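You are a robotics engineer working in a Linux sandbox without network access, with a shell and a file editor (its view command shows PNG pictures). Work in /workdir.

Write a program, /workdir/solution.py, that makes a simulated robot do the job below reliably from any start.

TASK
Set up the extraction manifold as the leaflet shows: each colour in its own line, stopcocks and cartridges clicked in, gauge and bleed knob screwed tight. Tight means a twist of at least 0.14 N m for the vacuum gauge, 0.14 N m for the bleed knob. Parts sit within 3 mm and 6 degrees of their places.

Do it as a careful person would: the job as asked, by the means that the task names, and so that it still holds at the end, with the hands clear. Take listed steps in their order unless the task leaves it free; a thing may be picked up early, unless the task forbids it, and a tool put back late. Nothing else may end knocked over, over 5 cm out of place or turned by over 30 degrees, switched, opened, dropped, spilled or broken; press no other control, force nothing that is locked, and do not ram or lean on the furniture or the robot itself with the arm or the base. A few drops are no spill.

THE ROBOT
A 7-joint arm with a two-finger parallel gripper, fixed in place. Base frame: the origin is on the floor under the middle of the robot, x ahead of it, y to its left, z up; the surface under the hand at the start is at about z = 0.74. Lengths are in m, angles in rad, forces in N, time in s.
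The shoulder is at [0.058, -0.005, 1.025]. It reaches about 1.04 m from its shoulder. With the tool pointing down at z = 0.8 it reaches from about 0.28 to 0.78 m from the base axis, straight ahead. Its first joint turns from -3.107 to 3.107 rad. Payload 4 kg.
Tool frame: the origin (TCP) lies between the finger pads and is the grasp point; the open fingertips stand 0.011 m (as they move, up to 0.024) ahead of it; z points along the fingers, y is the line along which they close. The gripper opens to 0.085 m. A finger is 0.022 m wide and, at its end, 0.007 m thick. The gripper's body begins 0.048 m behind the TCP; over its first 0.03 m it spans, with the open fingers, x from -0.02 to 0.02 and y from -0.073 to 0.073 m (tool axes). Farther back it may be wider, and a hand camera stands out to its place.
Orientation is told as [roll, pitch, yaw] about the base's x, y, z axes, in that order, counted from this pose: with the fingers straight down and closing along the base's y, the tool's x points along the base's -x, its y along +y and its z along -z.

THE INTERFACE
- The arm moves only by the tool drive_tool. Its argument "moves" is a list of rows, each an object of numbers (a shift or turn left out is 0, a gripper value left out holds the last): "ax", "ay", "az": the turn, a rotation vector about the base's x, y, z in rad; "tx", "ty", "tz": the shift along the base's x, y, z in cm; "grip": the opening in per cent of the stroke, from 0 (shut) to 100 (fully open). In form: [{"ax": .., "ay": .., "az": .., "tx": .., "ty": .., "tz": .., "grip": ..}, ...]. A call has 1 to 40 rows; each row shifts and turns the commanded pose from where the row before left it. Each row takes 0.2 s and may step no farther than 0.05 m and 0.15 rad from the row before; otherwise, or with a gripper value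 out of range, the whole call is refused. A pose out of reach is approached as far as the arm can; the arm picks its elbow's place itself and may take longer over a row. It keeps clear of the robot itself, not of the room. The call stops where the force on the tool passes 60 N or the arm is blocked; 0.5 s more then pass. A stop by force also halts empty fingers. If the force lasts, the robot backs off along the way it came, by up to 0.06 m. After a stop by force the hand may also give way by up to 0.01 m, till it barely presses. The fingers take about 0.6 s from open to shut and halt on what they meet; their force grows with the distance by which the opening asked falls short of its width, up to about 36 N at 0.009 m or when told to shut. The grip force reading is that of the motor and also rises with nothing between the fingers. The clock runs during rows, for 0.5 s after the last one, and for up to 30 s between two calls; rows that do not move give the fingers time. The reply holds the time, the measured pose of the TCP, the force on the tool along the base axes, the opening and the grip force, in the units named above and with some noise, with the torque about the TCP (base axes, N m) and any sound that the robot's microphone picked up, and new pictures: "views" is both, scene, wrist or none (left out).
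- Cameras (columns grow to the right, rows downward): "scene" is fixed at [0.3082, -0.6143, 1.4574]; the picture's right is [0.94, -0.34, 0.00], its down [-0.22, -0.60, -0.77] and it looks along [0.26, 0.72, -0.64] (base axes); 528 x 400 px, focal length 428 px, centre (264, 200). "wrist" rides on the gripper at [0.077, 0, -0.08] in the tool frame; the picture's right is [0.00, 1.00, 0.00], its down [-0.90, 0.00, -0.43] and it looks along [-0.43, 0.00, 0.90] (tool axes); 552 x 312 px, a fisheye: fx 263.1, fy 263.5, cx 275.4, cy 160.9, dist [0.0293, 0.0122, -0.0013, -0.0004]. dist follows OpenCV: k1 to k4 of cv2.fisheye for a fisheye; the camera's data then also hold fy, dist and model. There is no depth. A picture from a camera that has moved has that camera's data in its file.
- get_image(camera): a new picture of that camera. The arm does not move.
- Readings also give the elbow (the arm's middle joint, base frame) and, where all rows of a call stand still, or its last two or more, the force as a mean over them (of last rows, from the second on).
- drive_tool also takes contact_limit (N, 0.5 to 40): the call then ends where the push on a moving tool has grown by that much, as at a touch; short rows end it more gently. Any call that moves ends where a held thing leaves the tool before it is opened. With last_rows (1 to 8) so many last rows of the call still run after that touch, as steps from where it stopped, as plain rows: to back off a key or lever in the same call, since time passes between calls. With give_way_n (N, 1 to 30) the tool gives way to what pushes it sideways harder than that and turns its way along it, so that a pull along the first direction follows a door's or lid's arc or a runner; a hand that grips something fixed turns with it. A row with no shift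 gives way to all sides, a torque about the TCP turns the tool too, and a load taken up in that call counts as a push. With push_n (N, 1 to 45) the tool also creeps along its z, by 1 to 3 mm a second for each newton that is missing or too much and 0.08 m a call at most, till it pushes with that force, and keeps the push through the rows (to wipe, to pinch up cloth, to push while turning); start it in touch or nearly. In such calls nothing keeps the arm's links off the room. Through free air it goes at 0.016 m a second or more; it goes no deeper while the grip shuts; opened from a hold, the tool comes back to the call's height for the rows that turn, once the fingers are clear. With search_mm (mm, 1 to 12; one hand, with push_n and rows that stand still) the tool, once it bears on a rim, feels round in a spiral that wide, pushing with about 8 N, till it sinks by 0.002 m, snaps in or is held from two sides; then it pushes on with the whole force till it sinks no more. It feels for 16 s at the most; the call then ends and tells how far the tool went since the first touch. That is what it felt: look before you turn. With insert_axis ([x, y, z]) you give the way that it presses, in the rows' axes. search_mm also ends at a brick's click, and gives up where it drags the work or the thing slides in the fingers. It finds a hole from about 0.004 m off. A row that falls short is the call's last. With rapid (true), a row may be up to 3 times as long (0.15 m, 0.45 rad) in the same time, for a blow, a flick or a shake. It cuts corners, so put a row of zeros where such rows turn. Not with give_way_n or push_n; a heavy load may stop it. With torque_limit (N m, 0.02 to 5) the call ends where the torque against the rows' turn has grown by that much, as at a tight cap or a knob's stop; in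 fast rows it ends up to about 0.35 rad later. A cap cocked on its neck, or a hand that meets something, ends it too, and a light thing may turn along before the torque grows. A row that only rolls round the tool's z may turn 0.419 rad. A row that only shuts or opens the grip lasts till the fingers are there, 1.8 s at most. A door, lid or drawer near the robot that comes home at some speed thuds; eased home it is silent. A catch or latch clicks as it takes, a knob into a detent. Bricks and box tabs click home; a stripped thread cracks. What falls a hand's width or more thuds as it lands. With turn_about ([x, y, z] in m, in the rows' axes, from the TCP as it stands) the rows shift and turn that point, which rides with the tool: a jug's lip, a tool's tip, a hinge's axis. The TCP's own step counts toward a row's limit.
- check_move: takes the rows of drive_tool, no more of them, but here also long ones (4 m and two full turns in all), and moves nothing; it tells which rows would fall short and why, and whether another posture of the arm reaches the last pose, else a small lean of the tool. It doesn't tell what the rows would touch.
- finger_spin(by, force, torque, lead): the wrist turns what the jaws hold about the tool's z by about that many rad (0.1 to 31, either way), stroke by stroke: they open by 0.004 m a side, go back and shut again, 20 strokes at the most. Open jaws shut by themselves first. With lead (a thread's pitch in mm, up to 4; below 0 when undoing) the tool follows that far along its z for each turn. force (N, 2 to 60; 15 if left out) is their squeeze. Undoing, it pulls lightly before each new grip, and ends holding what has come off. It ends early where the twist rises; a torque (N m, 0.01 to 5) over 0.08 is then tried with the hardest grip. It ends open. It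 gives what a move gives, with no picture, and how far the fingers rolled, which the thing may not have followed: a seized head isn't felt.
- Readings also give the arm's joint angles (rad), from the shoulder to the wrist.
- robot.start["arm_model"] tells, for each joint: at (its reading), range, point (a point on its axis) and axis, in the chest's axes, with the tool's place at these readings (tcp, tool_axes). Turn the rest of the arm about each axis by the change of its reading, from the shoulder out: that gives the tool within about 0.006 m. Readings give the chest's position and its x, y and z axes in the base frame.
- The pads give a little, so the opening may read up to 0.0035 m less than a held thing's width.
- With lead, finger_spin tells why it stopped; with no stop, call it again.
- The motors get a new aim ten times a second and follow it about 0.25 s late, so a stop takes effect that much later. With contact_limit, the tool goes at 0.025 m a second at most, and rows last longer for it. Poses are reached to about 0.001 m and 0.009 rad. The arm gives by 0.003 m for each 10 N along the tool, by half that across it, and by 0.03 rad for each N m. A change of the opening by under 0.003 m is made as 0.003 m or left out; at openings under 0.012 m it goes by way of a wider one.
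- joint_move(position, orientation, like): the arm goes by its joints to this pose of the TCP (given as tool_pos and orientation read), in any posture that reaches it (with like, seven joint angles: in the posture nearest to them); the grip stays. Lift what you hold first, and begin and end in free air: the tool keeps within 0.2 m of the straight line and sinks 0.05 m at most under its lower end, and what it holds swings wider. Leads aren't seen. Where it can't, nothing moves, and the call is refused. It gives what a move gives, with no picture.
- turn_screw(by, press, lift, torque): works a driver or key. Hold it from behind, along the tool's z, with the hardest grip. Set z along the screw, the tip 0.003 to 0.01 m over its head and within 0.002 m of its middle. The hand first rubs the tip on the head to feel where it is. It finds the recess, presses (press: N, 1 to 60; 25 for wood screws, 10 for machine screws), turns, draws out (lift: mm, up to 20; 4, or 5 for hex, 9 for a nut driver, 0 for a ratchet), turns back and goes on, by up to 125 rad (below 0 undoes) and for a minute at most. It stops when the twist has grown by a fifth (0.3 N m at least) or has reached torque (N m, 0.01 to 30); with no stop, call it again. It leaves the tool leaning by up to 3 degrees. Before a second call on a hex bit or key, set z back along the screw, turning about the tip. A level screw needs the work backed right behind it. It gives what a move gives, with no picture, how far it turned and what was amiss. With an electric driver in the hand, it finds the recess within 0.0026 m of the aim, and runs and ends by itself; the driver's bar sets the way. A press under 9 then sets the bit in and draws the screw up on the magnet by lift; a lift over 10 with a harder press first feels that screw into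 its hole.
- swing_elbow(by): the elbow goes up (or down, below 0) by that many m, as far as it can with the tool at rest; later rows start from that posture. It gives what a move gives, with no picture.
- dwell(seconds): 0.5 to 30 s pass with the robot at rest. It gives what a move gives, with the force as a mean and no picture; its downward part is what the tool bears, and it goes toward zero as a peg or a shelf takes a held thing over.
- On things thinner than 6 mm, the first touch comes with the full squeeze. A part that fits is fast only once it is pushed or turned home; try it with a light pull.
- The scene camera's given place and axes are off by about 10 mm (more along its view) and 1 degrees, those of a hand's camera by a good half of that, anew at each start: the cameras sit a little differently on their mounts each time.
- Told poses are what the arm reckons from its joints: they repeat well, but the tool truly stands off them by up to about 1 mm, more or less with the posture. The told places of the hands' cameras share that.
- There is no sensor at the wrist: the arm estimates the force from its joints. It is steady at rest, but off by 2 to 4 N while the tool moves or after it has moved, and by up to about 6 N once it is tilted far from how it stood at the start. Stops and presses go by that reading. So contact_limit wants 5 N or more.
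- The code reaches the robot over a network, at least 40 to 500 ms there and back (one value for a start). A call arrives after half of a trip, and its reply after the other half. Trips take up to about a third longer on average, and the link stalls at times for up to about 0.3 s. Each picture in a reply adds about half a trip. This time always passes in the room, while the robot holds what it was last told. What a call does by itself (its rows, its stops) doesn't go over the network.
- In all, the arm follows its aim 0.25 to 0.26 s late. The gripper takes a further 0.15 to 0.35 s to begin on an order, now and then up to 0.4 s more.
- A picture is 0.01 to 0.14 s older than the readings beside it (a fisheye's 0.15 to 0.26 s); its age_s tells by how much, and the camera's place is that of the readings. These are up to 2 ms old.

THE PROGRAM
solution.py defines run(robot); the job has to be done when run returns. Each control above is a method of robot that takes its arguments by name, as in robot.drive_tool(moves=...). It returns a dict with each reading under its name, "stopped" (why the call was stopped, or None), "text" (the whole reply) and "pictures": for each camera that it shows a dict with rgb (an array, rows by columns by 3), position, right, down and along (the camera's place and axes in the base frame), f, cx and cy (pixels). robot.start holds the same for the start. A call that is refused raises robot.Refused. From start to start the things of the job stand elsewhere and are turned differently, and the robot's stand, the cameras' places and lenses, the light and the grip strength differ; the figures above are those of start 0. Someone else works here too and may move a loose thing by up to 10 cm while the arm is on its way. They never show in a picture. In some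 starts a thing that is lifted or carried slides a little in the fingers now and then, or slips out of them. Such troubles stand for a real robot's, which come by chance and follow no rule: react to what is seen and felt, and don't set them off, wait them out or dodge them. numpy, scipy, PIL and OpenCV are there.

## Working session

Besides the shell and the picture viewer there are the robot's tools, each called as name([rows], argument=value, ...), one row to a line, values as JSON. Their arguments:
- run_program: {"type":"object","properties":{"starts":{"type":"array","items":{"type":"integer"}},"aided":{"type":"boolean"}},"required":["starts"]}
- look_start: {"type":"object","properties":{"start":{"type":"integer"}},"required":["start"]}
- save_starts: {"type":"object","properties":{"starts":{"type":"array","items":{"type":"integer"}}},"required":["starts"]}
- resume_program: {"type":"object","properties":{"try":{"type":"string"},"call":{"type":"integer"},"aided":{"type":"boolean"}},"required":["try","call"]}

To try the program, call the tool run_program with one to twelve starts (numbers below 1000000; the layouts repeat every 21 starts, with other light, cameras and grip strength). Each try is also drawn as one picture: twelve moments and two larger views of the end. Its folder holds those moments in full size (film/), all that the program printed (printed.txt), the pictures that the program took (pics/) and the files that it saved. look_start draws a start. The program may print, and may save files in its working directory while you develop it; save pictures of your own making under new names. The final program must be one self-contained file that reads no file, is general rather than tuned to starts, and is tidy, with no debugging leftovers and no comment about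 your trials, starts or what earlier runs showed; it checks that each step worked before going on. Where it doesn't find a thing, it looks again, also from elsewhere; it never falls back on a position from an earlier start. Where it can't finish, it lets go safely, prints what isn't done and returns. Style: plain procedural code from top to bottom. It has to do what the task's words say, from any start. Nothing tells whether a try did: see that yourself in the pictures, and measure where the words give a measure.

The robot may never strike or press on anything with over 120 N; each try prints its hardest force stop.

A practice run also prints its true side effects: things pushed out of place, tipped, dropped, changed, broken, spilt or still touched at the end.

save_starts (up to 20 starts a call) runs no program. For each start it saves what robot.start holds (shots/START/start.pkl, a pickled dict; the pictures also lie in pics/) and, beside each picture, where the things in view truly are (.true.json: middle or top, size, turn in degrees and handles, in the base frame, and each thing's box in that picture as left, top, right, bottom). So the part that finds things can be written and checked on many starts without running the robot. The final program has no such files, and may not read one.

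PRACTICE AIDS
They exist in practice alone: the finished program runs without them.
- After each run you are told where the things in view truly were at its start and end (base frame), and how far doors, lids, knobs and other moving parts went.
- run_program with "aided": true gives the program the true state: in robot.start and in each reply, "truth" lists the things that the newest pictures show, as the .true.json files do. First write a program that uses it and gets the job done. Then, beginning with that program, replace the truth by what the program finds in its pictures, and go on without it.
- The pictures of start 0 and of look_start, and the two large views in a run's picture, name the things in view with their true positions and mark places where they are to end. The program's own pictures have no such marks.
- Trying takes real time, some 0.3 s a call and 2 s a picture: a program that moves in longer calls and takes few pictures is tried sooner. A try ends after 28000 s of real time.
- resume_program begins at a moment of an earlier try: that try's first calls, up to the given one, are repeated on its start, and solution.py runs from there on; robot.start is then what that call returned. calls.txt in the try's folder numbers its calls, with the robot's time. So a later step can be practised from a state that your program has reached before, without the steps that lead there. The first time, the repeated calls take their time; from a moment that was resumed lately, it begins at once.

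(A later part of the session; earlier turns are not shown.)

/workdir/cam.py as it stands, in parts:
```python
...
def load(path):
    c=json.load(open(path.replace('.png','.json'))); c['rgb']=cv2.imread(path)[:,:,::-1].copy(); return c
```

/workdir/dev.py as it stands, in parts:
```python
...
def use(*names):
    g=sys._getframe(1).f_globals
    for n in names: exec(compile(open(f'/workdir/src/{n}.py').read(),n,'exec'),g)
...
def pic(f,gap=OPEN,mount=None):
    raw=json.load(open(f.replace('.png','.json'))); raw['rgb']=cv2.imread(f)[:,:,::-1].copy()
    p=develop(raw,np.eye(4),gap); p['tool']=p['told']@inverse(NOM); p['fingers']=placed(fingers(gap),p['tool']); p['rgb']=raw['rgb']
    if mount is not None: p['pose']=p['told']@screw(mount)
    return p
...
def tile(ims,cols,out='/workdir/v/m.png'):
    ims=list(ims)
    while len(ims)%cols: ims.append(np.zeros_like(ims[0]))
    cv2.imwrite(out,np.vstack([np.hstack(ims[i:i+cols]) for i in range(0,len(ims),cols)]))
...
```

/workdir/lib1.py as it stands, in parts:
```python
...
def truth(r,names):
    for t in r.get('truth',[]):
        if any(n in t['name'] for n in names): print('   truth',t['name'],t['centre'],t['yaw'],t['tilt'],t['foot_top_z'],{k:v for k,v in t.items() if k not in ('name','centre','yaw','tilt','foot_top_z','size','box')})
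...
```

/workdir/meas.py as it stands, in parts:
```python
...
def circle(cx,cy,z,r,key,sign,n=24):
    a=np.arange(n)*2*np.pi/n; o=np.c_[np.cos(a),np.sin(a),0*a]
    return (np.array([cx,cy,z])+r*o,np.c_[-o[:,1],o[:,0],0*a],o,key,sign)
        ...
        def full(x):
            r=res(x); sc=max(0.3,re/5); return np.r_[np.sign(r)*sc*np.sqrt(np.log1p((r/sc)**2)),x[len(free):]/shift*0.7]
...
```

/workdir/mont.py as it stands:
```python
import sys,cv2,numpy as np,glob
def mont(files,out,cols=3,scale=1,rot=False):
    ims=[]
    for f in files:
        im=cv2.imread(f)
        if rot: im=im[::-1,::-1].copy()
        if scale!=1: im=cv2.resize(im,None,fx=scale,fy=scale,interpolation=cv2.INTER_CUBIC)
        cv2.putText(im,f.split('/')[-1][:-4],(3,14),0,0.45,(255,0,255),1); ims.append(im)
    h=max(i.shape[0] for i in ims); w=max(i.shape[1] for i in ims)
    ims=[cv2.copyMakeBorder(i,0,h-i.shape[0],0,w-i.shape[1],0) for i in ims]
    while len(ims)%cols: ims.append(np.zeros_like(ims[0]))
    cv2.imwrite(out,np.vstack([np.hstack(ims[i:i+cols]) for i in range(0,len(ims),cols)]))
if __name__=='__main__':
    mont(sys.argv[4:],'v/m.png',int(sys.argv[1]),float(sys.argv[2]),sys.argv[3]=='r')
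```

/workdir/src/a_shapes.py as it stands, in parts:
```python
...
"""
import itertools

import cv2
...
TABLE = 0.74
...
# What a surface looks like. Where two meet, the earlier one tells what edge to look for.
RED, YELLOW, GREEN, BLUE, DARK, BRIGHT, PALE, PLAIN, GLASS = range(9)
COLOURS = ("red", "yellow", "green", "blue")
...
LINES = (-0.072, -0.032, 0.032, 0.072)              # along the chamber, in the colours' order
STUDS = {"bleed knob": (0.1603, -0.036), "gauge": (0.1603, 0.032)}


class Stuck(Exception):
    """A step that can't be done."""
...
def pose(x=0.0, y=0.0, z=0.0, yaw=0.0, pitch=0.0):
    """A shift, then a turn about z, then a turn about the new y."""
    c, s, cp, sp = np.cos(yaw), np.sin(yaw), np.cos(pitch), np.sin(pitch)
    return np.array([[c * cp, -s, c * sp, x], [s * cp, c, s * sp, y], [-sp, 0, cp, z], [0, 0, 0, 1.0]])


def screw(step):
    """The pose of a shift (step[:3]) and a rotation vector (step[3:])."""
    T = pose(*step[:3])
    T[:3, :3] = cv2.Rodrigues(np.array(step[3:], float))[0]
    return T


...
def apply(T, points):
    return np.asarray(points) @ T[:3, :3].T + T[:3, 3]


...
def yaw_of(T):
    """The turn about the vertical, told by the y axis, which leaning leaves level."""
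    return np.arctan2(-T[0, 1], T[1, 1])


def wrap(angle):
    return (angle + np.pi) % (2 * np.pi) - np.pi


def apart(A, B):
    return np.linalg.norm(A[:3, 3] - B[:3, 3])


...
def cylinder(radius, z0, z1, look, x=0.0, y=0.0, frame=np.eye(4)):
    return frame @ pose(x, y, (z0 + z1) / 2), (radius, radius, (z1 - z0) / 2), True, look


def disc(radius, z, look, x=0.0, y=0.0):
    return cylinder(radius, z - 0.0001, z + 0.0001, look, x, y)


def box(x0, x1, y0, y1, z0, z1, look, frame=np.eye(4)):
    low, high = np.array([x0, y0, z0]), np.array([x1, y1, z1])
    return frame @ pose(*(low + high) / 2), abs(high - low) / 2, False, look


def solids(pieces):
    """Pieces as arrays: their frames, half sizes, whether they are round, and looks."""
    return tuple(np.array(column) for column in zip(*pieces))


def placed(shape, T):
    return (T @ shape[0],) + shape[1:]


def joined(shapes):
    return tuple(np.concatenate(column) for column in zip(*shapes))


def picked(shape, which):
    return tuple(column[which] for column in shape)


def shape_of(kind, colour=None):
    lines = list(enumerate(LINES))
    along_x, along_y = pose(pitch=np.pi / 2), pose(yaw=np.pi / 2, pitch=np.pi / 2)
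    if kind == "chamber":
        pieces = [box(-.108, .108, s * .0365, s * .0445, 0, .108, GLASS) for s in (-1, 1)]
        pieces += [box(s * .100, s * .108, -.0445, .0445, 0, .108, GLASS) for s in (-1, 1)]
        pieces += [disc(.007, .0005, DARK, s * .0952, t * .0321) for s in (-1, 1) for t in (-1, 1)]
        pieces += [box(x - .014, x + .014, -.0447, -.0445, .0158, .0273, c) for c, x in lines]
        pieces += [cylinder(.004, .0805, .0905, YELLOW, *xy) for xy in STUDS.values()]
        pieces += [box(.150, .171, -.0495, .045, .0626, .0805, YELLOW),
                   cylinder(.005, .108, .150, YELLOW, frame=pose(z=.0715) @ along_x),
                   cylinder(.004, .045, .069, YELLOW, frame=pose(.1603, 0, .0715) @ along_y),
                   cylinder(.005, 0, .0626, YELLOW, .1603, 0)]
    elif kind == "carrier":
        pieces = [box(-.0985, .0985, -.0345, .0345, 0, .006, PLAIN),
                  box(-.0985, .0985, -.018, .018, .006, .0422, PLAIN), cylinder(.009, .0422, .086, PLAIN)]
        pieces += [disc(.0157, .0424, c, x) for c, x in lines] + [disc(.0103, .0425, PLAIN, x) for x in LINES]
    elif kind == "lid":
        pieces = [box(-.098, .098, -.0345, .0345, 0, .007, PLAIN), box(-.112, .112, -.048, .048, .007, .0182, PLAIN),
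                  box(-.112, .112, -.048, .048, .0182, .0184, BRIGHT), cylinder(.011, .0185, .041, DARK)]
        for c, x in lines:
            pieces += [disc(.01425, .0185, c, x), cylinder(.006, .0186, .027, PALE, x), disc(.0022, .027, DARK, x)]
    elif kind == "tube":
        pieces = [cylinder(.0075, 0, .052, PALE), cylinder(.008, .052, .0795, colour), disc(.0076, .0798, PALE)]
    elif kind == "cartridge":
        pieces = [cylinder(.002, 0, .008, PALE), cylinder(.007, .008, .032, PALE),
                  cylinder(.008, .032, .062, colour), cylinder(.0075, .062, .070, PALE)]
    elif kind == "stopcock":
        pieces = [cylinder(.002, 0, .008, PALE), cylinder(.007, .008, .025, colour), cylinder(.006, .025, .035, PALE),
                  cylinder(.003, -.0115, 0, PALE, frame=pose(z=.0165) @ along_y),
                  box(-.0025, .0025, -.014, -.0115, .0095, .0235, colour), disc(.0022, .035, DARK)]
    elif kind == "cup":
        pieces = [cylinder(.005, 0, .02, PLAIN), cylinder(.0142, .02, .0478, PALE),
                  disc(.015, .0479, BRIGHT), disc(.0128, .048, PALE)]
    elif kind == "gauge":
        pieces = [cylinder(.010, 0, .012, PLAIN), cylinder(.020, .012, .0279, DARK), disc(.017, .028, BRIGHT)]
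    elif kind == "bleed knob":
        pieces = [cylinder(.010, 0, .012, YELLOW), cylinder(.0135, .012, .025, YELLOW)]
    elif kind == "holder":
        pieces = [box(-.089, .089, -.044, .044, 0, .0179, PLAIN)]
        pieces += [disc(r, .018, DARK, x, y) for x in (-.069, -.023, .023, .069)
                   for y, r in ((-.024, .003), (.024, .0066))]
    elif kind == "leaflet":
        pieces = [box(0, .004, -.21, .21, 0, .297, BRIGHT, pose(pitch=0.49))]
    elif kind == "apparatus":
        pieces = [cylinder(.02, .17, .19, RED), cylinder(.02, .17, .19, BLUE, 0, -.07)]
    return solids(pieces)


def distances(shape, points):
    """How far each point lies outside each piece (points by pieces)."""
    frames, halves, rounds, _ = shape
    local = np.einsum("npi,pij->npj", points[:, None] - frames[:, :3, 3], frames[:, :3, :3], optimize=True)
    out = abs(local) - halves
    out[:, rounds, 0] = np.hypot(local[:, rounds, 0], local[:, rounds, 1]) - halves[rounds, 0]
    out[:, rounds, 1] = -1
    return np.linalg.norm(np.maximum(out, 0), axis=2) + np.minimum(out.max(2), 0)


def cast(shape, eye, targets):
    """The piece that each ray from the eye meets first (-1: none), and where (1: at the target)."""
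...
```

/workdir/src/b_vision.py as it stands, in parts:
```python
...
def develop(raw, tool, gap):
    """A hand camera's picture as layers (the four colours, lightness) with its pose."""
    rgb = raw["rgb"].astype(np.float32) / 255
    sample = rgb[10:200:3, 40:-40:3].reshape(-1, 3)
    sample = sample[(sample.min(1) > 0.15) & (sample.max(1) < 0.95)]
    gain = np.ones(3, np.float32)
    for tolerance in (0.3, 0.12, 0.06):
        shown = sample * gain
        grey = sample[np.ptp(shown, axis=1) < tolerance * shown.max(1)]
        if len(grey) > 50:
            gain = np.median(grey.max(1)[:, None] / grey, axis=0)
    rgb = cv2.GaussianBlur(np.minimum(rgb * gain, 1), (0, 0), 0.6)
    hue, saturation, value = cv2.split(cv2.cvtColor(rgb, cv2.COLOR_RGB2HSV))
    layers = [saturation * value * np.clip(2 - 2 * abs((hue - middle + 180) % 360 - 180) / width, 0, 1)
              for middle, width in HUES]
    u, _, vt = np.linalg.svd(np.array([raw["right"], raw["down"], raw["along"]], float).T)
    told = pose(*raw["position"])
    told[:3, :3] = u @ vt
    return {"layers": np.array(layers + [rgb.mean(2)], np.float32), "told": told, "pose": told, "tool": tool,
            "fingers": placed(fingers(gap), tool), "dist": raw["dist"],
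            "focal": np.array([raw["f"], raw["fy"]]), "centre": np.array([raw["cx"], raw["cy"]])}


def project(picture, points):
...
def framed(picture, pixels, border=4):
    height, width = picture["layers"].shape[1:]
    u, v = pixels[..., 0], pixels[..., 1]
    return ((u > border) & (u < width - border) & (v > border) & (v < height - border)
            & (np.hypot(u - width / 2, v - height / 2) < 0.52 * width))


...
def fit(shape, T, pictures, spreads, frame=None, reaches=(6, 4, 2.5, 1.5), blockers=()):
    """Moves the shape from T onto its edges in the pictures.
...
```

```bash
cd /workdir && python3 - <<'E'
s=open('src/a_shapes.py').read()
a=s.index('def shape_of'); b=s.index('def distances')
s=s[:a]+'''def shape_of(kind, colour=None):
    lines = list(enumerate(LINES))
    along_x, along_y = pose(pitch=np.pi / 2), pose(yaw=np.pi / 2, pitch=np.pi / 2)
    if kind == "chamber":
        pieces = [box(-.108, .108, s * .0365, s * .0445, 0, .108, GLASS) for s in (-1, 1)]
        pieces += [box(s * .100, s * .108, -.0445, .0445, 0, .108, GLASS) for s in (-1, 1)]
        pieces += [disc(.007, .0005, DARK, s * .0952, t * .0321) for s in (-1, 1) for t in (-1, 1)]
        pieces += [box(x - .014, x + .014, -.0447, -.0445, .0158, .0273, c) for c, x in lines]
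        pieces += [cylinder(.004, .0805, .0905, YELLOW, *xy) for xy in STUDS.values()]
        pieces += [box(.150, .171, -.0495, .045, .0626, .0805, YELLOW),
                   cylinder(.005, .108, .150, YELLOW, frame=pose(z=.0715) @ along_x),
                   cylinder(.004, .045, .069, YELLOW, frame=pose(.1603, 0, .0715) @ along_y),
                   cylinder(.005, 0, .0626, YELLOW, .1603, 0)]
    elif kind == "carrier":
        pieces = [box(-.0985, .0985, -.0345, .0345, 0, .006, PLAIN), box(-.0985, .0985, -.018, .018, .006, .0422, PLAIN),
                  cylinder(.006, .0422, .068, PLAIN), cylinder(.009, .068, .086, PLAIN)]
        pieces += [disc(.0157, .0424, c, x) for c, x in lines] + [disc(.0103, .0425, PLAIN, x) for x in LINES]
    elif kind == "lid":
        pieces = [box(-.098, .098, -.0345, .0345, 0, .007, PLAIN), box(-.112, .112, -.048, .048, .007, .0181, PLAIN),
                  box(-.1115, .1115, -.0478, .0478, .0181, .0183, BRIGHT),
                  cylinder(.007, .0184, .025, DARK), cylinder(.011, .025, .040, DARK)]
        for c, x in lines:
            pieces += [disc(.0143, .0184, c, x), cylinder(.0062, .0185, .027, PALE, x), disc(.0022, .027, DARK, x)]
    elif kind == "tube":
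        pieces = [cylinder(.0075, 0, .0525, PALE), cylinder(.008, .0525, .0785, colour), cylinder(.0078, .0785, .080, PLAIN)]
    elif kind == "cartridge":
        pieces = [cylinder(.002, 0, .008, PALE), cylinder(.007, .008, .032, PALE),
                  cylinder(.008, .032, .0625, colour), cylinder(.0079, .0625, .070, PALE)]
    elif kind == "stopcock":
        pieces = [cylinder(.002, 0, .008, PALE), cylinder(.007, .008, .025, colour), cylinder(.006, .025, .035, PALE),
                  cylinder(.003, -.0115, 0, PALE, frame=pose(z=.0165) @ along_y),
                  box(-.0025, .0025, -.014, -.0115, .0095, .0235, colour), disc(.0022, .035, PLAIN)]
    elif kind == "cup":
        pieces = [cylinder(.004, 0, .018, PALE), cylinder(.014, .018, .0474, PALE),
                  disc(.015, .0475, BRIGHT), disc(.0126, .0476, PLAIN)]
    elif kind == "gauge":
        pieces = [cylinder(.010, 0, .0125, PLAIN), cylinder(.0199, .0125, .0279, DARK), disc(.0198, .028, BRIGHT)]
    elif kind == "bleed knob":
        pieces = [cylinder(.010, 0, .0135, YELLOW), cylinder(.0135, .0135, .0253, YELLOW)]
    elif kind == "holder":
        pieces = [box(-.089, .089, -.044, .044, 0, .0179, PLAIN)]
        pieces += [disc(r, .018, DARK, x, y) for x in SLOTS for y, r in ((-.024, .003), (.024, .0066))]
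    elif kind == "rack":
        pieces = [box(-.089, .089, -.044, .044, 0, .034, PLAIN)]
    elif kind == "full rack":
        pieces = [box(-.089, .089, -.044, .044, 0, .034, PLAIN)]
        for x in SLOTS:
            pieces += [cylinder(.008, .0565, .0825, TINTED, x, ROWS["tube"]), disc(.0078, .0826, PLAIN, x, ROWS["tube"]),
                       cylinder(.008, .036, .0665, TINTED, x, ROWS["cartridge"]),
                       cylinder(.0079, .0665, .074, BRIGHT, x, ROWS["cartridge"])]
    elif kind == "leaflet":
        pieces = [box(0, .004, -.21, .21, 0, .297, BRIGHT, pose(pitch=0.49))]
    else:
        pieces = [cylinder(.02, .17, .19, RED), cylinder(.02, .17, .19, BLUE, 0, -.07)]
    return solids(pieces)


def surface(frame, half, is_round, spacing):
    """Points all over a piece."""
    ticks = [np.linspace(-h, h, int(np.ceil(2 * h / spacing)) + 1) for h in half]
    points = np.stack(np.meshgrid(*ticks), -1).reshape(-1, 3)
    points = points[(abs(points) > half - 1e-9).any(1)]
    if is_round:
        points[:, :2] *= (abs(points[:, :2]).max(1) / (np.hypot(*points[:, :2].T) + 1e-12))[:, None]
    return apply(frame, points)


'''+s[b:]
s=s.replace("RED, YELLOW, GREEN, BLUE, DARK, BRIGHT, PALE, PLAIN, GLASS = range(9)","RED, YELLOW, GREEN, BLUE, TINTED, DARK, BRIGHT, PALE, PLAIN, GLASS = range(10)")
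s=s.replace('''"gauge": (0.1603, 0.032)}
''','''"gauge": (0.1603, 0.032)}
SLOTS = (-0.069, -0.023, 0.023, 0.069)              # along the rack and the holder
ROWS = {"tube": 0.024, "cartridge": -0.024}         # across the rack
''')
open('src/a_shapes.py','w').write(s)
s=open('src/b_vision.py').read()
s=s.replace("np.array(layers + [rgb.mean(2)], np.float32)","np.array(layers + [sum(layers), rgb.mean(2)], np.float32)")
s=s.replace("(the four colours, lightness)","(each colour, any colour, lightness)")
open('src/b_vision.py','w').write(s)
E
cat > src/c_search.py <<'E'


# ---------------------------------------------------------------- searching

CELL = 0.0025


def worth(picture, blockers):
    """How much each pixel counts: nothing on the fingers and blockers, little near them."""
    height, width = picture["layers"].shape[1:]
    mask = framed(picture, np.stack(np.meshgrid(np.arange(width), np.arange(height)), -1)).astype(np.uint8)
    for frame, half, is_round, look in zip(*joined([picture["fingers"]] + blockers)):
        pixels = project(picture, surface(frame, half, is_round, min(half[:2].max() / 2, 0.03)))
        if look != GLASS and framed(picture, pixels).any():
            cv2.fillConvexPoly(mask, cv2.convexHull(pixels.round().astype(np.int32)), 0)
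    return np.clip((cv2.distanceTransform(mask, cv2.DIST_L2, 3) - 2) / 8, 0, 1)


def plan_of(pictures, low, high, blockers=()):
    """Readies the pictures to be seen from above, over the area from low to high."""
    xs, ys = (np.arange(a, b, CELL) for a, b in zip(low, high))
    return {"grid": np.stack(np.meshgrid(xs, ys, indexing="ij"), -1), "pictures": pictures, "known": {},
            "worth": [worth(p, list(blockers)) for p in pictures], "blockers": list(blockers)}


def slices(plan, level):
    """Each picture's pixels and weights for the plan's cells at a height."""
    if level not in plan["known"]:
        rough = cv2.resize(plan["grid"], None, fx=0.25, fy=0.25, interpolation=cv2.INTER_AREA)
        rough = np.dstack([rough, np.full(rough.shape[:2], level)])
        plan["known"] = {key: value for key, value in plan["known"].items() if isinstance(key, tuple)}
        plan["known"][level] = []
        for picture, weight in zip(plan["pictures"], plan["worth"]):
            pixels = cv2.resize(project(picture, rough).astype(np.float32), plan["grid"].shape[1::-1])
            near = np.linalg.norm(rough - picture["pose"][:3, 3], axis=2).astype(np.float32) ** -4
            weight = cv2.remap(weight, pixels, None, cv2.INTER_LINEAR) * cv2.resize(near, plan["grid"].shape[1::-1])
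            plan["known"][level].append((picture, pixels, weight))
    return plan["known"][level]


def evidence(plan, level, look, radius):
    """From 0 to 1 for each cell: whether a spot of this look and radius shows there, at that height."""
    if (level, look, radius) not in plan["known"]:
        total, weights = 0, 1.0
        for picture, pixels, weight in slices(plan, level):
            layer = cv2.remap(picture["layers"][min(look, DARK)], pixels, None, cv2.INTER_LINEAR,
                              borderMode=cv2.BORDER_REPLICATE)
            inner = cv2.GaussianBlur(layer, (0, 0), 0.55 * radius / CELL)
            rise = (inner - cv2.blur(layer, (2 * round(2.2 * radius / CELL) + 1,) * 2)) * (-1 if look == DARK else 1)
            total, weights = total + weight * rise / (abs(rise) + 0.06), weights + weight
        plan["known"][level, look, radius] = total / weights
    return plan["known"][level, look, radius]


def spots(shape):
    """The shape as spots seen from above: x, y, and the height, look and radius of each."""
    found = []
    for frame, half, _, look in zip(*shape):
        extent = abs(frame[:3, :3]) @ half
        long = extent[:2].argmax()
        radius, count = extent[1 - long], max(1, round(extent[long] / extent[1 - long] / 1.5))
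        if look <= PALE and 0.0025 < radius < 0.025:
            for step in (np.arange(count) + 0.5) / count * 2 - 1:
                x, y, z = frame[:3, 3] + step * extent[long] * np.eye(3)[long]
                found.append((x, y, (round(z / 0.004) * 0.004, min(look, BRIGHT), round(radius / 0.002) * 0.002)))
    return found


def guesses(plan, shape, rests, count):
    """The poses in which the shape's spots agree best with the plan."""
    found = []
    for rest, turns in rests:
        marks = spots(placed(shape, rest))
        for key in sorted({key for _, _, key in marks}):
            evidence(plan, *key)
        for yaw in np.arange(turns) * 2 * np.pi / turns:
            score = 0
            for x, y, key in marks:
                shift = apply(pose(yaw=yaw), [x, y, 0]) / CELL
                share = cv2.warpAffine(evidence(plan, *key), np.float32([[1, 0, -shift[1]], [0, 1, -shift[0]]]),
                                       plan["grid"].shape[1::-1], flags=cv2.INTER_NEAREST)
                score = score + share * (2 if key[1] < TINTED else 1)
            score /= sum(2 if key[1] < TINTED else 1 for _, _, key in marks)
            for _ in range(4):
                i, j = np.unravel_index(score.argmax(), score.shape)
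                found.append((float(score[i, j]), plan["grid"][i, j], pose(*plan["grid"][i, j], yaw=yaw) @ rest))
                cv2.circle(score, (int(j), int(i)), 8, -1, -1)
    kept = []
    for guess in sorted(found, key=lambda guess: -guess[0]):
        if len(kept) < count and sum(np.linalg.norm(guess[1] - other[1]) < 0.015 for other in kept) < count / 4:
            kept.append(guess)
    return [(score, T) for score, _, T in kept]
E
cat > sv.py <<'E'
from dev import *
use('c_search')
def survey(s):
    d=glob.glob(f'runs/01[67]_start{s}')[0]
    return [pic(f) for f in sorted(glob.glob(d+'/pics/*wrist.png'))[-12:]],json.load(open(d+'/truth.json'))
def tpose(t):
    T=pose(*t['centre'][:2],.74,np.radians(t['yaw']))
    return T@pose(-.0315,-.01) if 'vacuum chamber' in t['name'] else T
S=[s for s in range(20) if s not in(17,18)]
E
cat > t4.py <<'E'
from sv import *
for s in map(int,sys.argv[1:]):
    ps,tr=survey(s); t0=time.time(); plan=plan_of(ps,(.25,-.6),(.92,.65)); out=[]
    for k,n in(('chamber','vacuum chamber'),('carrier','carrier'),('lid','lid'),('holder',None),('full rack',None)):
        g=guesses(plan,shape_of(k),[(pose(z=TABLE),120)],16); T=g[0][1]
        other=[sc for sc,U in g if apart(T,U)>.02 or abs(wrap(yaw_of(T)-yaw_of(U)))>.5]
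        t=[x for x in tr if n and n in x['name']]
        e='%3.0fmm %3.0fdeg'%(apart(T,tpose(t[0]))*1000,np.degrees(wrap(yaw_of(T)-yaw_of(tpose(t[0]))))) if t else '(%.2f %.2f %4.0f)'%(*T[:2,3],np.degrees(yaw_of(T)))
        out.append('%s %.2f/%.2f %s'%(k[:4],g[0][0],other[0] if other else 0,e))
    print(s,' | '.join(out),'%.1fs'%(time.time()-t0))
E
export OMP_NUM_THREADS=1; (python3 t4.py 0 1 2 3 4 5 6 7 8 > v/a.txt &  python3 t4.py 9 10 11 12 13 14 15 16 19 > v/b.txt; wait); cat v/a.txt v/b.txt
```

```text
0 cham 0.44/0.32   6mm   2deg | carr 0.50/0.35   3mm   2deg | lid 0.37/0.33   1mm  -1deg | hold 0.46/0.45 (0.28 -0.50   90) | full 0.40/0.36 (0.58 0.45  -90) 2.1s
1 cham 0.39/0.27   5mm   0deg | carr 0.45/0.25   8mm  -1deg | lid 0.41/0.30   6mm   2deg | hold 0.42/0.42 (0.29 0.03  -90) | full 0.41/0.36 (0.65 0.42  -78) 2.2s
2 cham 0.43/0.30   1mm   1deg | carr 0.41/0.28   2mm  -3deg | lid 0.35/0.30   2mm  -0deg | hold 0.70/0.67 (0.64 -0.21  -90) | full 0.51/0.39 (0.66 0.39 -105) 2.2s
3 cham 0.46/0.33   3mm   0deg | carr 0.57/0.39   8mm  -1deg | lid 0.36/0.28   4mm   0deg | hold 0.71/0.69 (0.64 -0.16  -90) | full 0.58/0.43 (0.65 0.43 -120) 2.1s
4 cham 0.49/0.34   8mm   1deg | carr 0.43/0.30   8mm  -1deg | lid 0.34/0.28   5mm  -1deg | hold 0.77/0.74 (0.64 -0.17  -90) | full 0.58/0.45 (0.54 0.43  -87) 2.0s
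5 cham 0.44/0.38   6mm   2deg | carr 0.39/0.29   5mm  -3deg | lid 0.38/0.27   4mm  -2deg | hold 0.66/0.64 (0.61 -0.21  -81) | full 0.48/0.38 (0.67 0.37  -78) 2.0s
6 cham 0.52/0.40   4mm   1deg | carr 0.57/0.31   2mm   3deg | lid 0.48/0.27   6mm  -1deg | hold 0.76/0.73 (0.60 -0.16  -90) | full 0.54/0.43 (0.65 0.44 -111) 2.0s
7 cham 0.47/0.35   6mm   2deg | carr 0.53/0.40  10mm  -1deg | lid 0.36/0.26   4mm   0deg | hold 0.64/0.63 (0.59 -0.12  -90) | full 0.65/0.54 (0.60 0.46 -117) 2.0s
8 cham 0.37/0.25   2mm   1deg | carr 0.44/0.27   7mm   2deg | lid 0.34/0.31   3mm   0deg | hold 0.55/0.52 (0.64 -0.21   90) | full 0.35/0.31 (0.68 0.36  -96) 2.0s
9 cham 0.33/0.25  12mm  -1deg | carr 0.54/0.32   3mm   1deg | lid 0.44/0.36   7mm   1deg | hold 0.49/0.48 (0.40 0.16  -99) | full 0.43/0.35 (0.67 0.38  -75) 2.1s
10 cham 0.46/0.36   2mm   1deg | carr 0.57/0.35   5mm  -3deg | lid 0.41/0.33   3mm   1deg | hold 0.76/0.73 (0.60 -0.15  -84) | full 0.56/0.42 (0.65 0.43  -87) 2.3s
11 cham 0.40/0.30   4mm   0deg | carr 0.48/0.46  12mm  -3deg | lid 0.33/0.27   9mm   0deg | hold 0.65/0.65 (0.58 -0.22   93) | full 0.53/0.39 (0.60 0.35  -66) 2.2s
12 cham 0.49/0.35   4mm   0deg | carr 0.36/0.35   6mm  -5deg | lid 0.39/0.28   2mm   1deg | hold 0.80/0.77 (0.60 -0.19  -93) | full 0.55/0.42 (0.62 0.36  -84) 2.0s
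13 cham 0.51/0.32   7mm   0deg | carr 0.57/0.32  10mm  -1deg | lid 0.46/0.30   9mm   1deg | hold 0.65/0.65 (0.65 -0.15  -87) | full 0.54/0.48 (0.63 0.42 -108) 2.0s
14 cham 0.33/0.27   9mm  -1deg | carr 0.43/0.38   2mm  -1deg | lid 0.31/0.31 498mm   0deg | hold 0.48/0.47 (0.28 0.14   90) | full 0.46/0.39 (0.61 0.25  -96) 2.1s
15 cham 0.45/0.36   8mm   0deg | carr 0.52/0.44  15mm   1deg | lid 0.39/0.27  10mm  -0deg | hold 0.75/0.72 (0.58 -0.20  -90) | full 0.55/0.42 (0.65 0.37  -69) 2.0s
16 cham 0.47/0.36   7mm  -1deg | carr 0.53/0.38  11mm  -1deg | lid 0.42/0.26   9mm  -1deg | hold 0.68/0.65 (0.59 -0.25  -90) | full 0.49/0.38 (0.63 0.35  -63) 2.0s
19 cham 0.47/0.34   6mm   1deg | carr 0.60/0.47   7mm   1deg | lid 0.29/0.28 568mm  76deg | hold 0.72/0.70 (0.61 -0.28  -99) | full 0.57/0.46 (0.55 0.32  -72) 2.0s
```

```bash
cd /workdir && cat > src/c_search.py <<'E'


# ---------------------------------------------------------------- searching

CELL = 0.0025


def worth(picture, blockers):
    """How much each pixel counts: nothing on the fingers and blockers, little near them."""
    height, width = picture["layers"].shape[1:]
    mask = framed(picture, np.stack(np.meshgrid(np.arange(width), np.arange(height)), -1)).astype(np.uint8)
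    for shape in [picture["fingers"]] + blockers:
        for piece in zip(*picked(shape, shape[3] != GLASS)):
            pixels = project(picture, surface(*piece[:3], max(piece[1].max() / 2, 0.005)))
            if framed(picture, pixels).any():
                cv2.fillConvexPoly(mask, cv2.convexHull(pixels.round().astype(np.int32)), 0)
    return np.clip((cv2.distanceTransform(mask, cv2.DIST_L2, 3) - 2) / 4, 0, 1)


def plan_of(pictures, low, high, blockers=()):
    """Readies the pictures to be seen from above, over the area from low to high."""
    xs, ys = (a + CELL * np.arange(4 * np.ceil((b - a) / CELL / 4)) for a, b in zip(low, high))
    return {"grid": np.stack(np.meshgrid(xs, ys, indexing="ij"), -1),
            "views": [(picture, worth(picture, list(blockers))) for picture in pictures]}


def slices(plan, level, layer):
    """Each picture's layer on the plan's cells at a height, with where it is valid and its weight."""
    size = plan["grid"].shape[1::-1]
    rough = cv2.resize(plan["grid"], None, fx=0.25, fy=0.25, interpolation=cv2.INTER_AREA)
    rough = np.dstack([rough, np.full(rough.shape[:2], level)])
    for picture, valid in plan["views"]:
        pixels = cv2.resize(project(picture, rough).astype(np.float32), size)
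        valid = cv2.remap(valid, pixels, None, cv2.INTER_LINEAR)
        near = cv2.resize(np.linalg.norm(rough - picture["pose"][:3, 3], axis=2).astype(np.float32) ** -4, size)
        yield cv2.remap(picture["layers"][layer], pixels, None, cv2.INTER_LINEAR), valid, valid * near


def evidence(plan, level, look, radius):
    """Up to 1 for each cell: whether a spot of this look and radius shows there, at that height."""
    if (level, look, radius) not in plan:
        total, weights = 0, 5.0
        for values, valid, weight in slices(plan, level, min(look, DARK)):
            both = np.dstack([values * valid, valid + 1e-4])
            inner = cv2.GaussianBlur(both, (0, 0), 0.55 * radius / CELL)
            outer = cv2.blur(both, (2 * round(2.2 * radius / CELL) + 1,) * 2)
            rise = (inner[..., 0] / inner[..., 1] - outer[..., 0] / outer[..., 1]) * (-1 if look == DARK else 1)
            total, weights = total + weight * rise / (abs(rise) + 0.05), weights + weight
        plan[level, look, radius] = np.tanh(2 * total / weights)
    return plan[level, look, radius]


def spots(shape):
    """The shape as spots seen from above: x, y, weight, and the height, look and radius of each."""
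    found = []
    for frame, half, _, look in zip(*shape):
        extent = abs(frame[:3, :3]) @ half
        long = extent[:2].argmax()
        radius, count = extent[1 - long], max(1, round(extent[long] / extent[1 - long] / 1.5))
        if look <= PALE and 0.0025 < radius < 0.025:
            for step in (np.arange(count) + 0.5) / count * 2 - 1:
                x, y, z = frame[:3, 3] + step * extent[long] * np.eye(3)[long]
                key = round(z / 0.004) * 0.004, min(look, BRIGHT), round(radius / 0.002) * 0.002
                found.append((x, y, 3 if look < TINTED else 1, key))
    return found


def guesses(plan, shape, rests, count=16):
    """The poses, with scores, in which the shape's spots agree best with the plan."""
    found = []
    for rest, turns in rests:
        marks = spots(placed(shape, rest))
        for yaw in np.arange(turns) * 2 * np.pi / turns:
            score = 0
            for x, y, weight, key in marks:
                shift = apply(pose(yaw=yaw), [x, y, 0]) / CELL
                score = score + weight / sum(mark[2] for mark in marks) * cv2.warpAffine(
                    evidence(plan, *key), np.float32([[1, 0, -shift[1]], [0, 1, -shift[0]]]),
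                    plan["grid"].shape[1::-1], flags=cv2.INTER_NEAREST)
            for _ in range(4):
                i, j = np.unravel_index(score.argmax(), score.shape)
                found.append((float(score[i, j]), plan["grid"][i, j], pose(*plan["grid"][i, j], yaw=yaw) @ rest))
                cv2.circle(score, (int(j), int(i)), 8, -1, -1)
    kept = []
    for guess in sorted(found, key=lambda guess: -guess[0]):
        if len(kept) < count and sum(np.linalg.norm(guess[1] - other[1]) < 0.015 for other in kept) < count / 4:
            kept.append(guess)
    return [(score, T) for score, _, T in kept]


def rests_of(kind):
    """The ways in which a thing may rest at the origin, each with the number of turns worth trying."""
    def lying(height, roll=0.0, pitch=np.pi / 2):
        return pose(z=TABLE + height, pitch=pitch) @ pose(z=-HEIGHT[kind] / 2, yaw=roll), 16

    if kind == "stopcock":
        return [lying(0.007, roll) for roll in (0.33, -0.6, -1.57, -2.54, -3.47)] + [(pose(z=TABLE + 0.0125), 8)]
    if kind == "cup":
        return [(pose(z=TABLE), 1), (pose(z=TABLE + 0.006), 1), lying(0.0142), lying(0.0142, pitch=1.134)]
    if kind in ROWS:
        return [lying(0.008)]
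    return [(pose(z=TABLE), 1 if kind in STUDS else 120)]


def stands(T):
    return T[2, 2] > 0.9


def middle_of(kind, T):
    return apply(T, [0, 0, HEIGHT.get(kind, 0.04) / 2])


def best_views(pictures, point, count):
    shown = [p for p in pictures if framed(p, project(p, point), 20)
             and cast(p["fingers"], p["pose"][:3, 3], point[None])[1][0] > 1]
    return sorted(shown, key=lambda p: np.linalg.norm(p["pose"][:3, 3] - point))[:count]


def settle(name, T, pictures, blockers=(), reaches=(6, 4, 2.5, 1.5)):
    """Fits a thing that rests on something: it may shift, turn and roll, but hardly rise or tip."""
    kind = name[0]
    turn = 0 if kind in HEIGHT and kind != "stopcock" else 0.3
    if stands(T):
        tip = 0.015 if kind in HEIGHT and T[2, 3] > TABLE + 0.002 else 0
        frame, spreads = pose(*middle_of(kind, T), yaw_of(T)), (0.01, 0.01, tip / 30, tip, tip, turn)
    else:
        frame = pose(*middle_of(kind, T), np.arctan2(T[1, 2], T[0, 2]))
        spreads = (0.01, 0.01, 0.0002, turn, 0.02, 0.3)
    return fit(shape_of(*name[:2]), T, pictures, spreads, frame, reaches, blockers)


def find(name, pictures, low, high, blockers):
    """The likeliest pose of a thing in an area, and the share of its edges that show there."""
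    plan, best = plan_of(pictures, low, high, blockers), (-1, None, 0)
    tried = guesses(plan, shape_of(*name[:2]), rests_of(name[0]))
    for score, T in tried:
        views = best_views(pictures, middle_of(name[0], T), 3)
        if views and score > tried[0][0] - 0.25:
            T, share = settle(name, T, views, blockers, (4, 2.5, 1.5))
            best = max(best, (score / 2 + share, T, share), key=lambda entry: entry[0])
    return best[1:]


def table_edge(pictures, low, high, axis, sense):
    """Where the grey table ends along an axis, if the pictures show that."""
    plan = plan_of(pictures, low, high)
    tint, light, weight = (sum(values ** power * weight for values, _, weight in slices(plan, TABLE, layer)).sum(1 - axis)
                           for layer, power in ((TINTED, 1), (DARK, 1), (DARK, 0)))
    profile = (tint / (light + 1e-6))[::sense]
    rises = np.array([profile[i:i + 12].min() - np.median(profile[i - 12:i]) for i in range(12, len(profile) - 12)])
    rises[weight[::sense][24:] < 100] = 0
    places = (plan["grid"][:, 0, 0], plan["grid"][0, :, 1])[axis][::sense][12:-12]
    return (places[rises.argmax()], rises.max())
E
python3 - <<'E'
s=open('/workdir/src/a_shapes.py').read()
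s=s.replace('''# across the rack
''','''# across the rack
HEIGHT = {"tube": 0.080, "cartridge": 0.070, "stopcock": 0.035, "cup": 0.048, "gauge": 0.028, "bleed knob": 0.025}
''')
s=s.replace("import itertools\n","import functools\nimport itertools\n").replace("def shape_of(","@functools.lru_cache(None)\ndef shape_of(")
open('/workdir/src/a_shapes.py','w').write(s)
s=open('/workdir/src/b_vision.py').read()
s=s.replace("[sum(layers), rgb.mean(2)]","[saturation * value, rgb.mean(2)]")
open('/workdir/src/b_vision.py','w').write(s)
E
cat > t5.py <<'E'
from sv import *
for s in S:
    ps,tr=survey(s)
    o=[table_edge(ps,(.38,-.2),(.7,.8),1,1),table_edge(ps,(.1,-.3),(.5,.2),0,-1)]
    for i in (6,5,0): o.append(table_edge([ps[i]],(.36,-.3),(.6,.8),1,1))
    print(s,' | '.join('%.3f %.2f'%x for x in o),[ps[i]['pose'][:2,3].round(2) for i in (6,5,0)] if s==0 else '')
E
python3 t5.py
```

```text
0 0.620 0.36 | 0.245 0.26 | 0.413 0.06 | 0.610 0.52 | 0.623 0.47 [array([ 0.4 , -0.08]), array([0.4 , 0.16]), array([0.4, 0.4])]
1 0.568 0.40 | 0.250 0.25 | 0.125 0.02 | 0.562 0.55 | 0.570 0.49 
2 0.530 0.37 | 0.297 0.21 | 0.355 0.03 | 0.528 0.53 | 0.528 0.43 
3 0.585 0.43 | 0.292 0.25 | 0.395 0.05 | 0.585 0.53 | 0.585 0.47 
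4 0.568 0.41 | 0.295 0.24 | 0.408 0.05 | 0.568 0.38 | 0.568 0.47 
5 0.520 0.39 | 0.247 0.23 | 0.310 0.02 | 0.520 0.53 | 0.522 0.46 
6 0.583 0.44 | 0.247 0.24 | -0.003 0.05 | 0.580 0.55 | 0.583 0.49 
7 0.620 0.36 | 0.243 0.24 | 0.440 0.07 | 0.620 0.50 | 0.620 0.41 
8 0.515 0.35 | 0.297 0.25 | 0.497 0.32 | 0.510 0.52 | 0.525 0.46 
9 0.530 0.40 | 0.250 0.27 | -0.070 0.05 | 0.528 0.51 | 0.532 0.46 
10 0.580 0.35 | 0.243 0.26 | 0.018 0.04 | 0.573 0.31 | 0.578 0.38 
11 0.540 0.42 | 0.243 0.26 | 0.340 0.04 | 0.542 0.57 | 0.532 0.43 
12 0.530 0.42 | 0.243 0.23 | -0.042 0.06 | 0.530 0.51 | 0.530 0.46 
13 0.585 0.43 | 0.245 0.25 | 0.443 0.05 | 0.585 0.55 | 0.580 0.47 
14 0.482 0.27 | 0.243 0.23 | 0.492 0.50 | 0.482 0.47 | 0.472 0.37 
15 0.542 0.37 | 0.238 0.26 | -0.050 0.03 | 0.545 0.58 | 0.538 0.44 
16 0.490 0.33 | 0.240 0.25 | 0.495 0.46 | 0.487 0.52 | 0.487 0.44 
19 0.480 0.34 | 0.238 0.24 | 0.472 0.43 | 0.475 0.42 | 0.477 0.38 
```

```bash
cd /workdir && cat > t6.py <<'E'
from sv import *
ps,tr=survey(12)
for p in ps: p['pose']=p['told']@screw(M12)
ims=[]
for i in (9,10,11,8):
    p=ps[i]; im=cv2.resize(p['rgb'][:,:,::-1],None,fx=1.7,fy=1.7,interpolation=cv2.INTER_CUBIC)
    for u in range(0,552,50):
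        for v in range(0,312,50): cv2.circle(im,(int(u*1.7),int(v*1.7)),2,(255,0,255),-1); cv2.putText(im,f'{u},{v}',(int(u*1.7)+3,int(v*1.7)+10),0,.3,(255,0,255),1)
    ims.append(im); print(i,p['pose'][:3,3])
tile(ims,2)
E
python3 t6.py
```

```text
9 [ 0.738  -0.3242  1.1357]
10 [ 0.5675 -0.3234  1.1355]
11 [ 0.3983 -0.3235  1.1355]
8 [ 0.739  -0.0842  1.1351]
```

View /workdir/v/m.png

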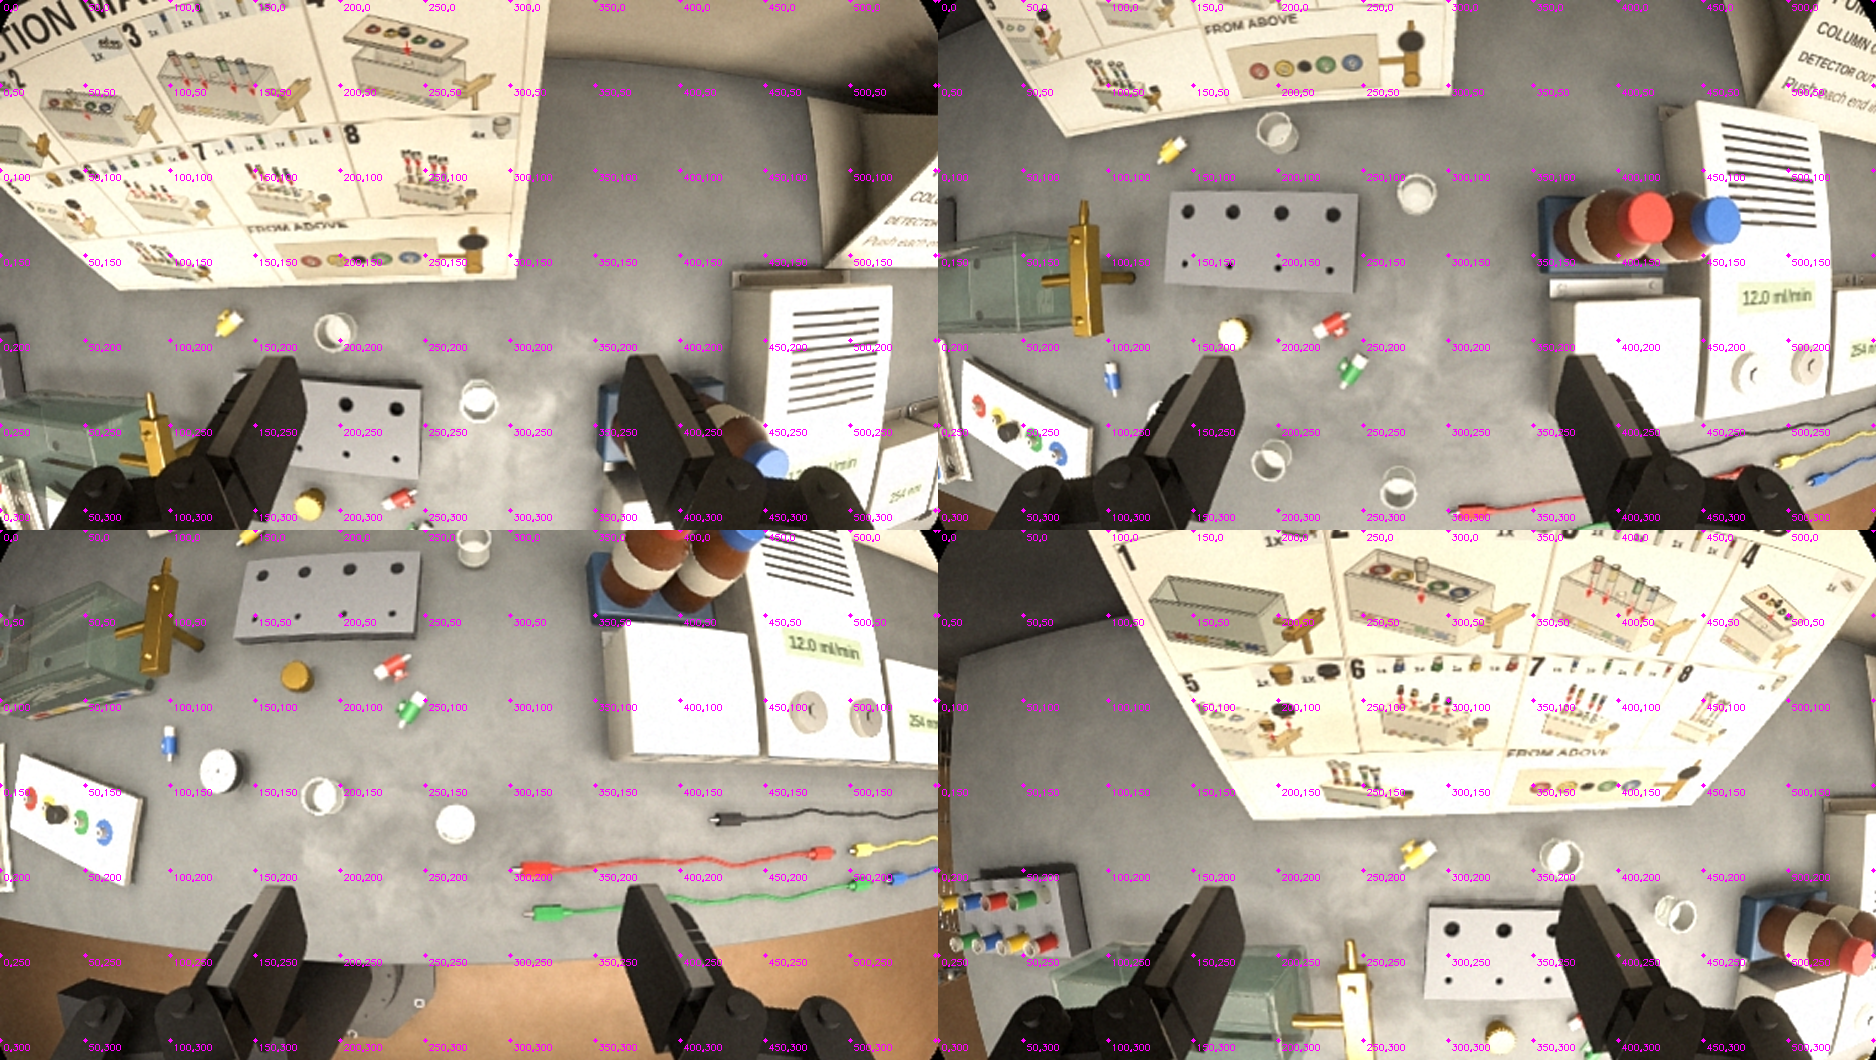

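```bash
cd /workdir && cat > t7.py <<'E'
from sv import *
from scipy.optimize import least_squares
ps,tr=survey(12)
for p in ps: p['pose']=p['told']@screw(M12)
O={9:(0,0),10:(938,0),11:(0,530),8:(938,530)}
def tri(n,*obs):
    r=least_squares(lambda X:np.concatenate([project(ps[i],X)-(np.array([u,v])-O[i]+.5)/1.7+.5 for i,u,v in obs]),[.6,-.4,.8]); print(n,r.x,abs(r.fun).max().round(1))
tri('red',(10,1650,216),(8,1858,960)); tri('blue',(10,1722,219),(9,770,463))
tri('box far',(10,1572,298),(11,622,626)); tri('pump far',(10,1697,102),(9,772,287)); tri('pump near',(10,1702,417),(11,768,758)); tri('tray',(10,1540,198),(11,587,556))
tri('leafL',(9,120,290),(10,1065,137),(8,1255,820)); tri('leafR',(9,517,279),(10,1452,95),(8,1692,805)); tri('leaf4',(9,537,112),(8,1812,655))
tri('plug red',(11,537,869),(10,1473,509))
tri('dots red',(9,311,261),(10,1259,71),(8,1539,790)); tri('dots blue',(9,410,257),(10,1353,63),(8,1631,785))
E
python3 t7.py; python3 mont.py 2 1.5 n shots/12/pics/000_scene.png shots/18/pics/000_scene.png
```

```text
red [ 0.6013 -0.4724  0.8822] 1.1
blue [ 0.6025 -0.5339  0.8795] 0.3
box far [ 0.5471 -0.4528  0.7894] 0.6
pump far [ 0.7236 -0.5905  0.7922] 0.1
pump near [ 0.4362 -0.5854  0.7956] 0.4
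tray [ 0.6327 -0.4365  0.759 ] 0.4
leafL [0.7243 0.0572 0.7441] 0.4
leafR [ 0.7332 -0.3639  0.7435] 0.6
leaf4 [ 0.8287 -0.3596  0.9107] 7.8
plug red [ 0.34   -0.3817  0.7409] 0.3
dots red [ 0.7493 -0.1902  0.777 ] 0.6
dots blue [ 0.7519 -0.2751  0.7761] 0.8
```

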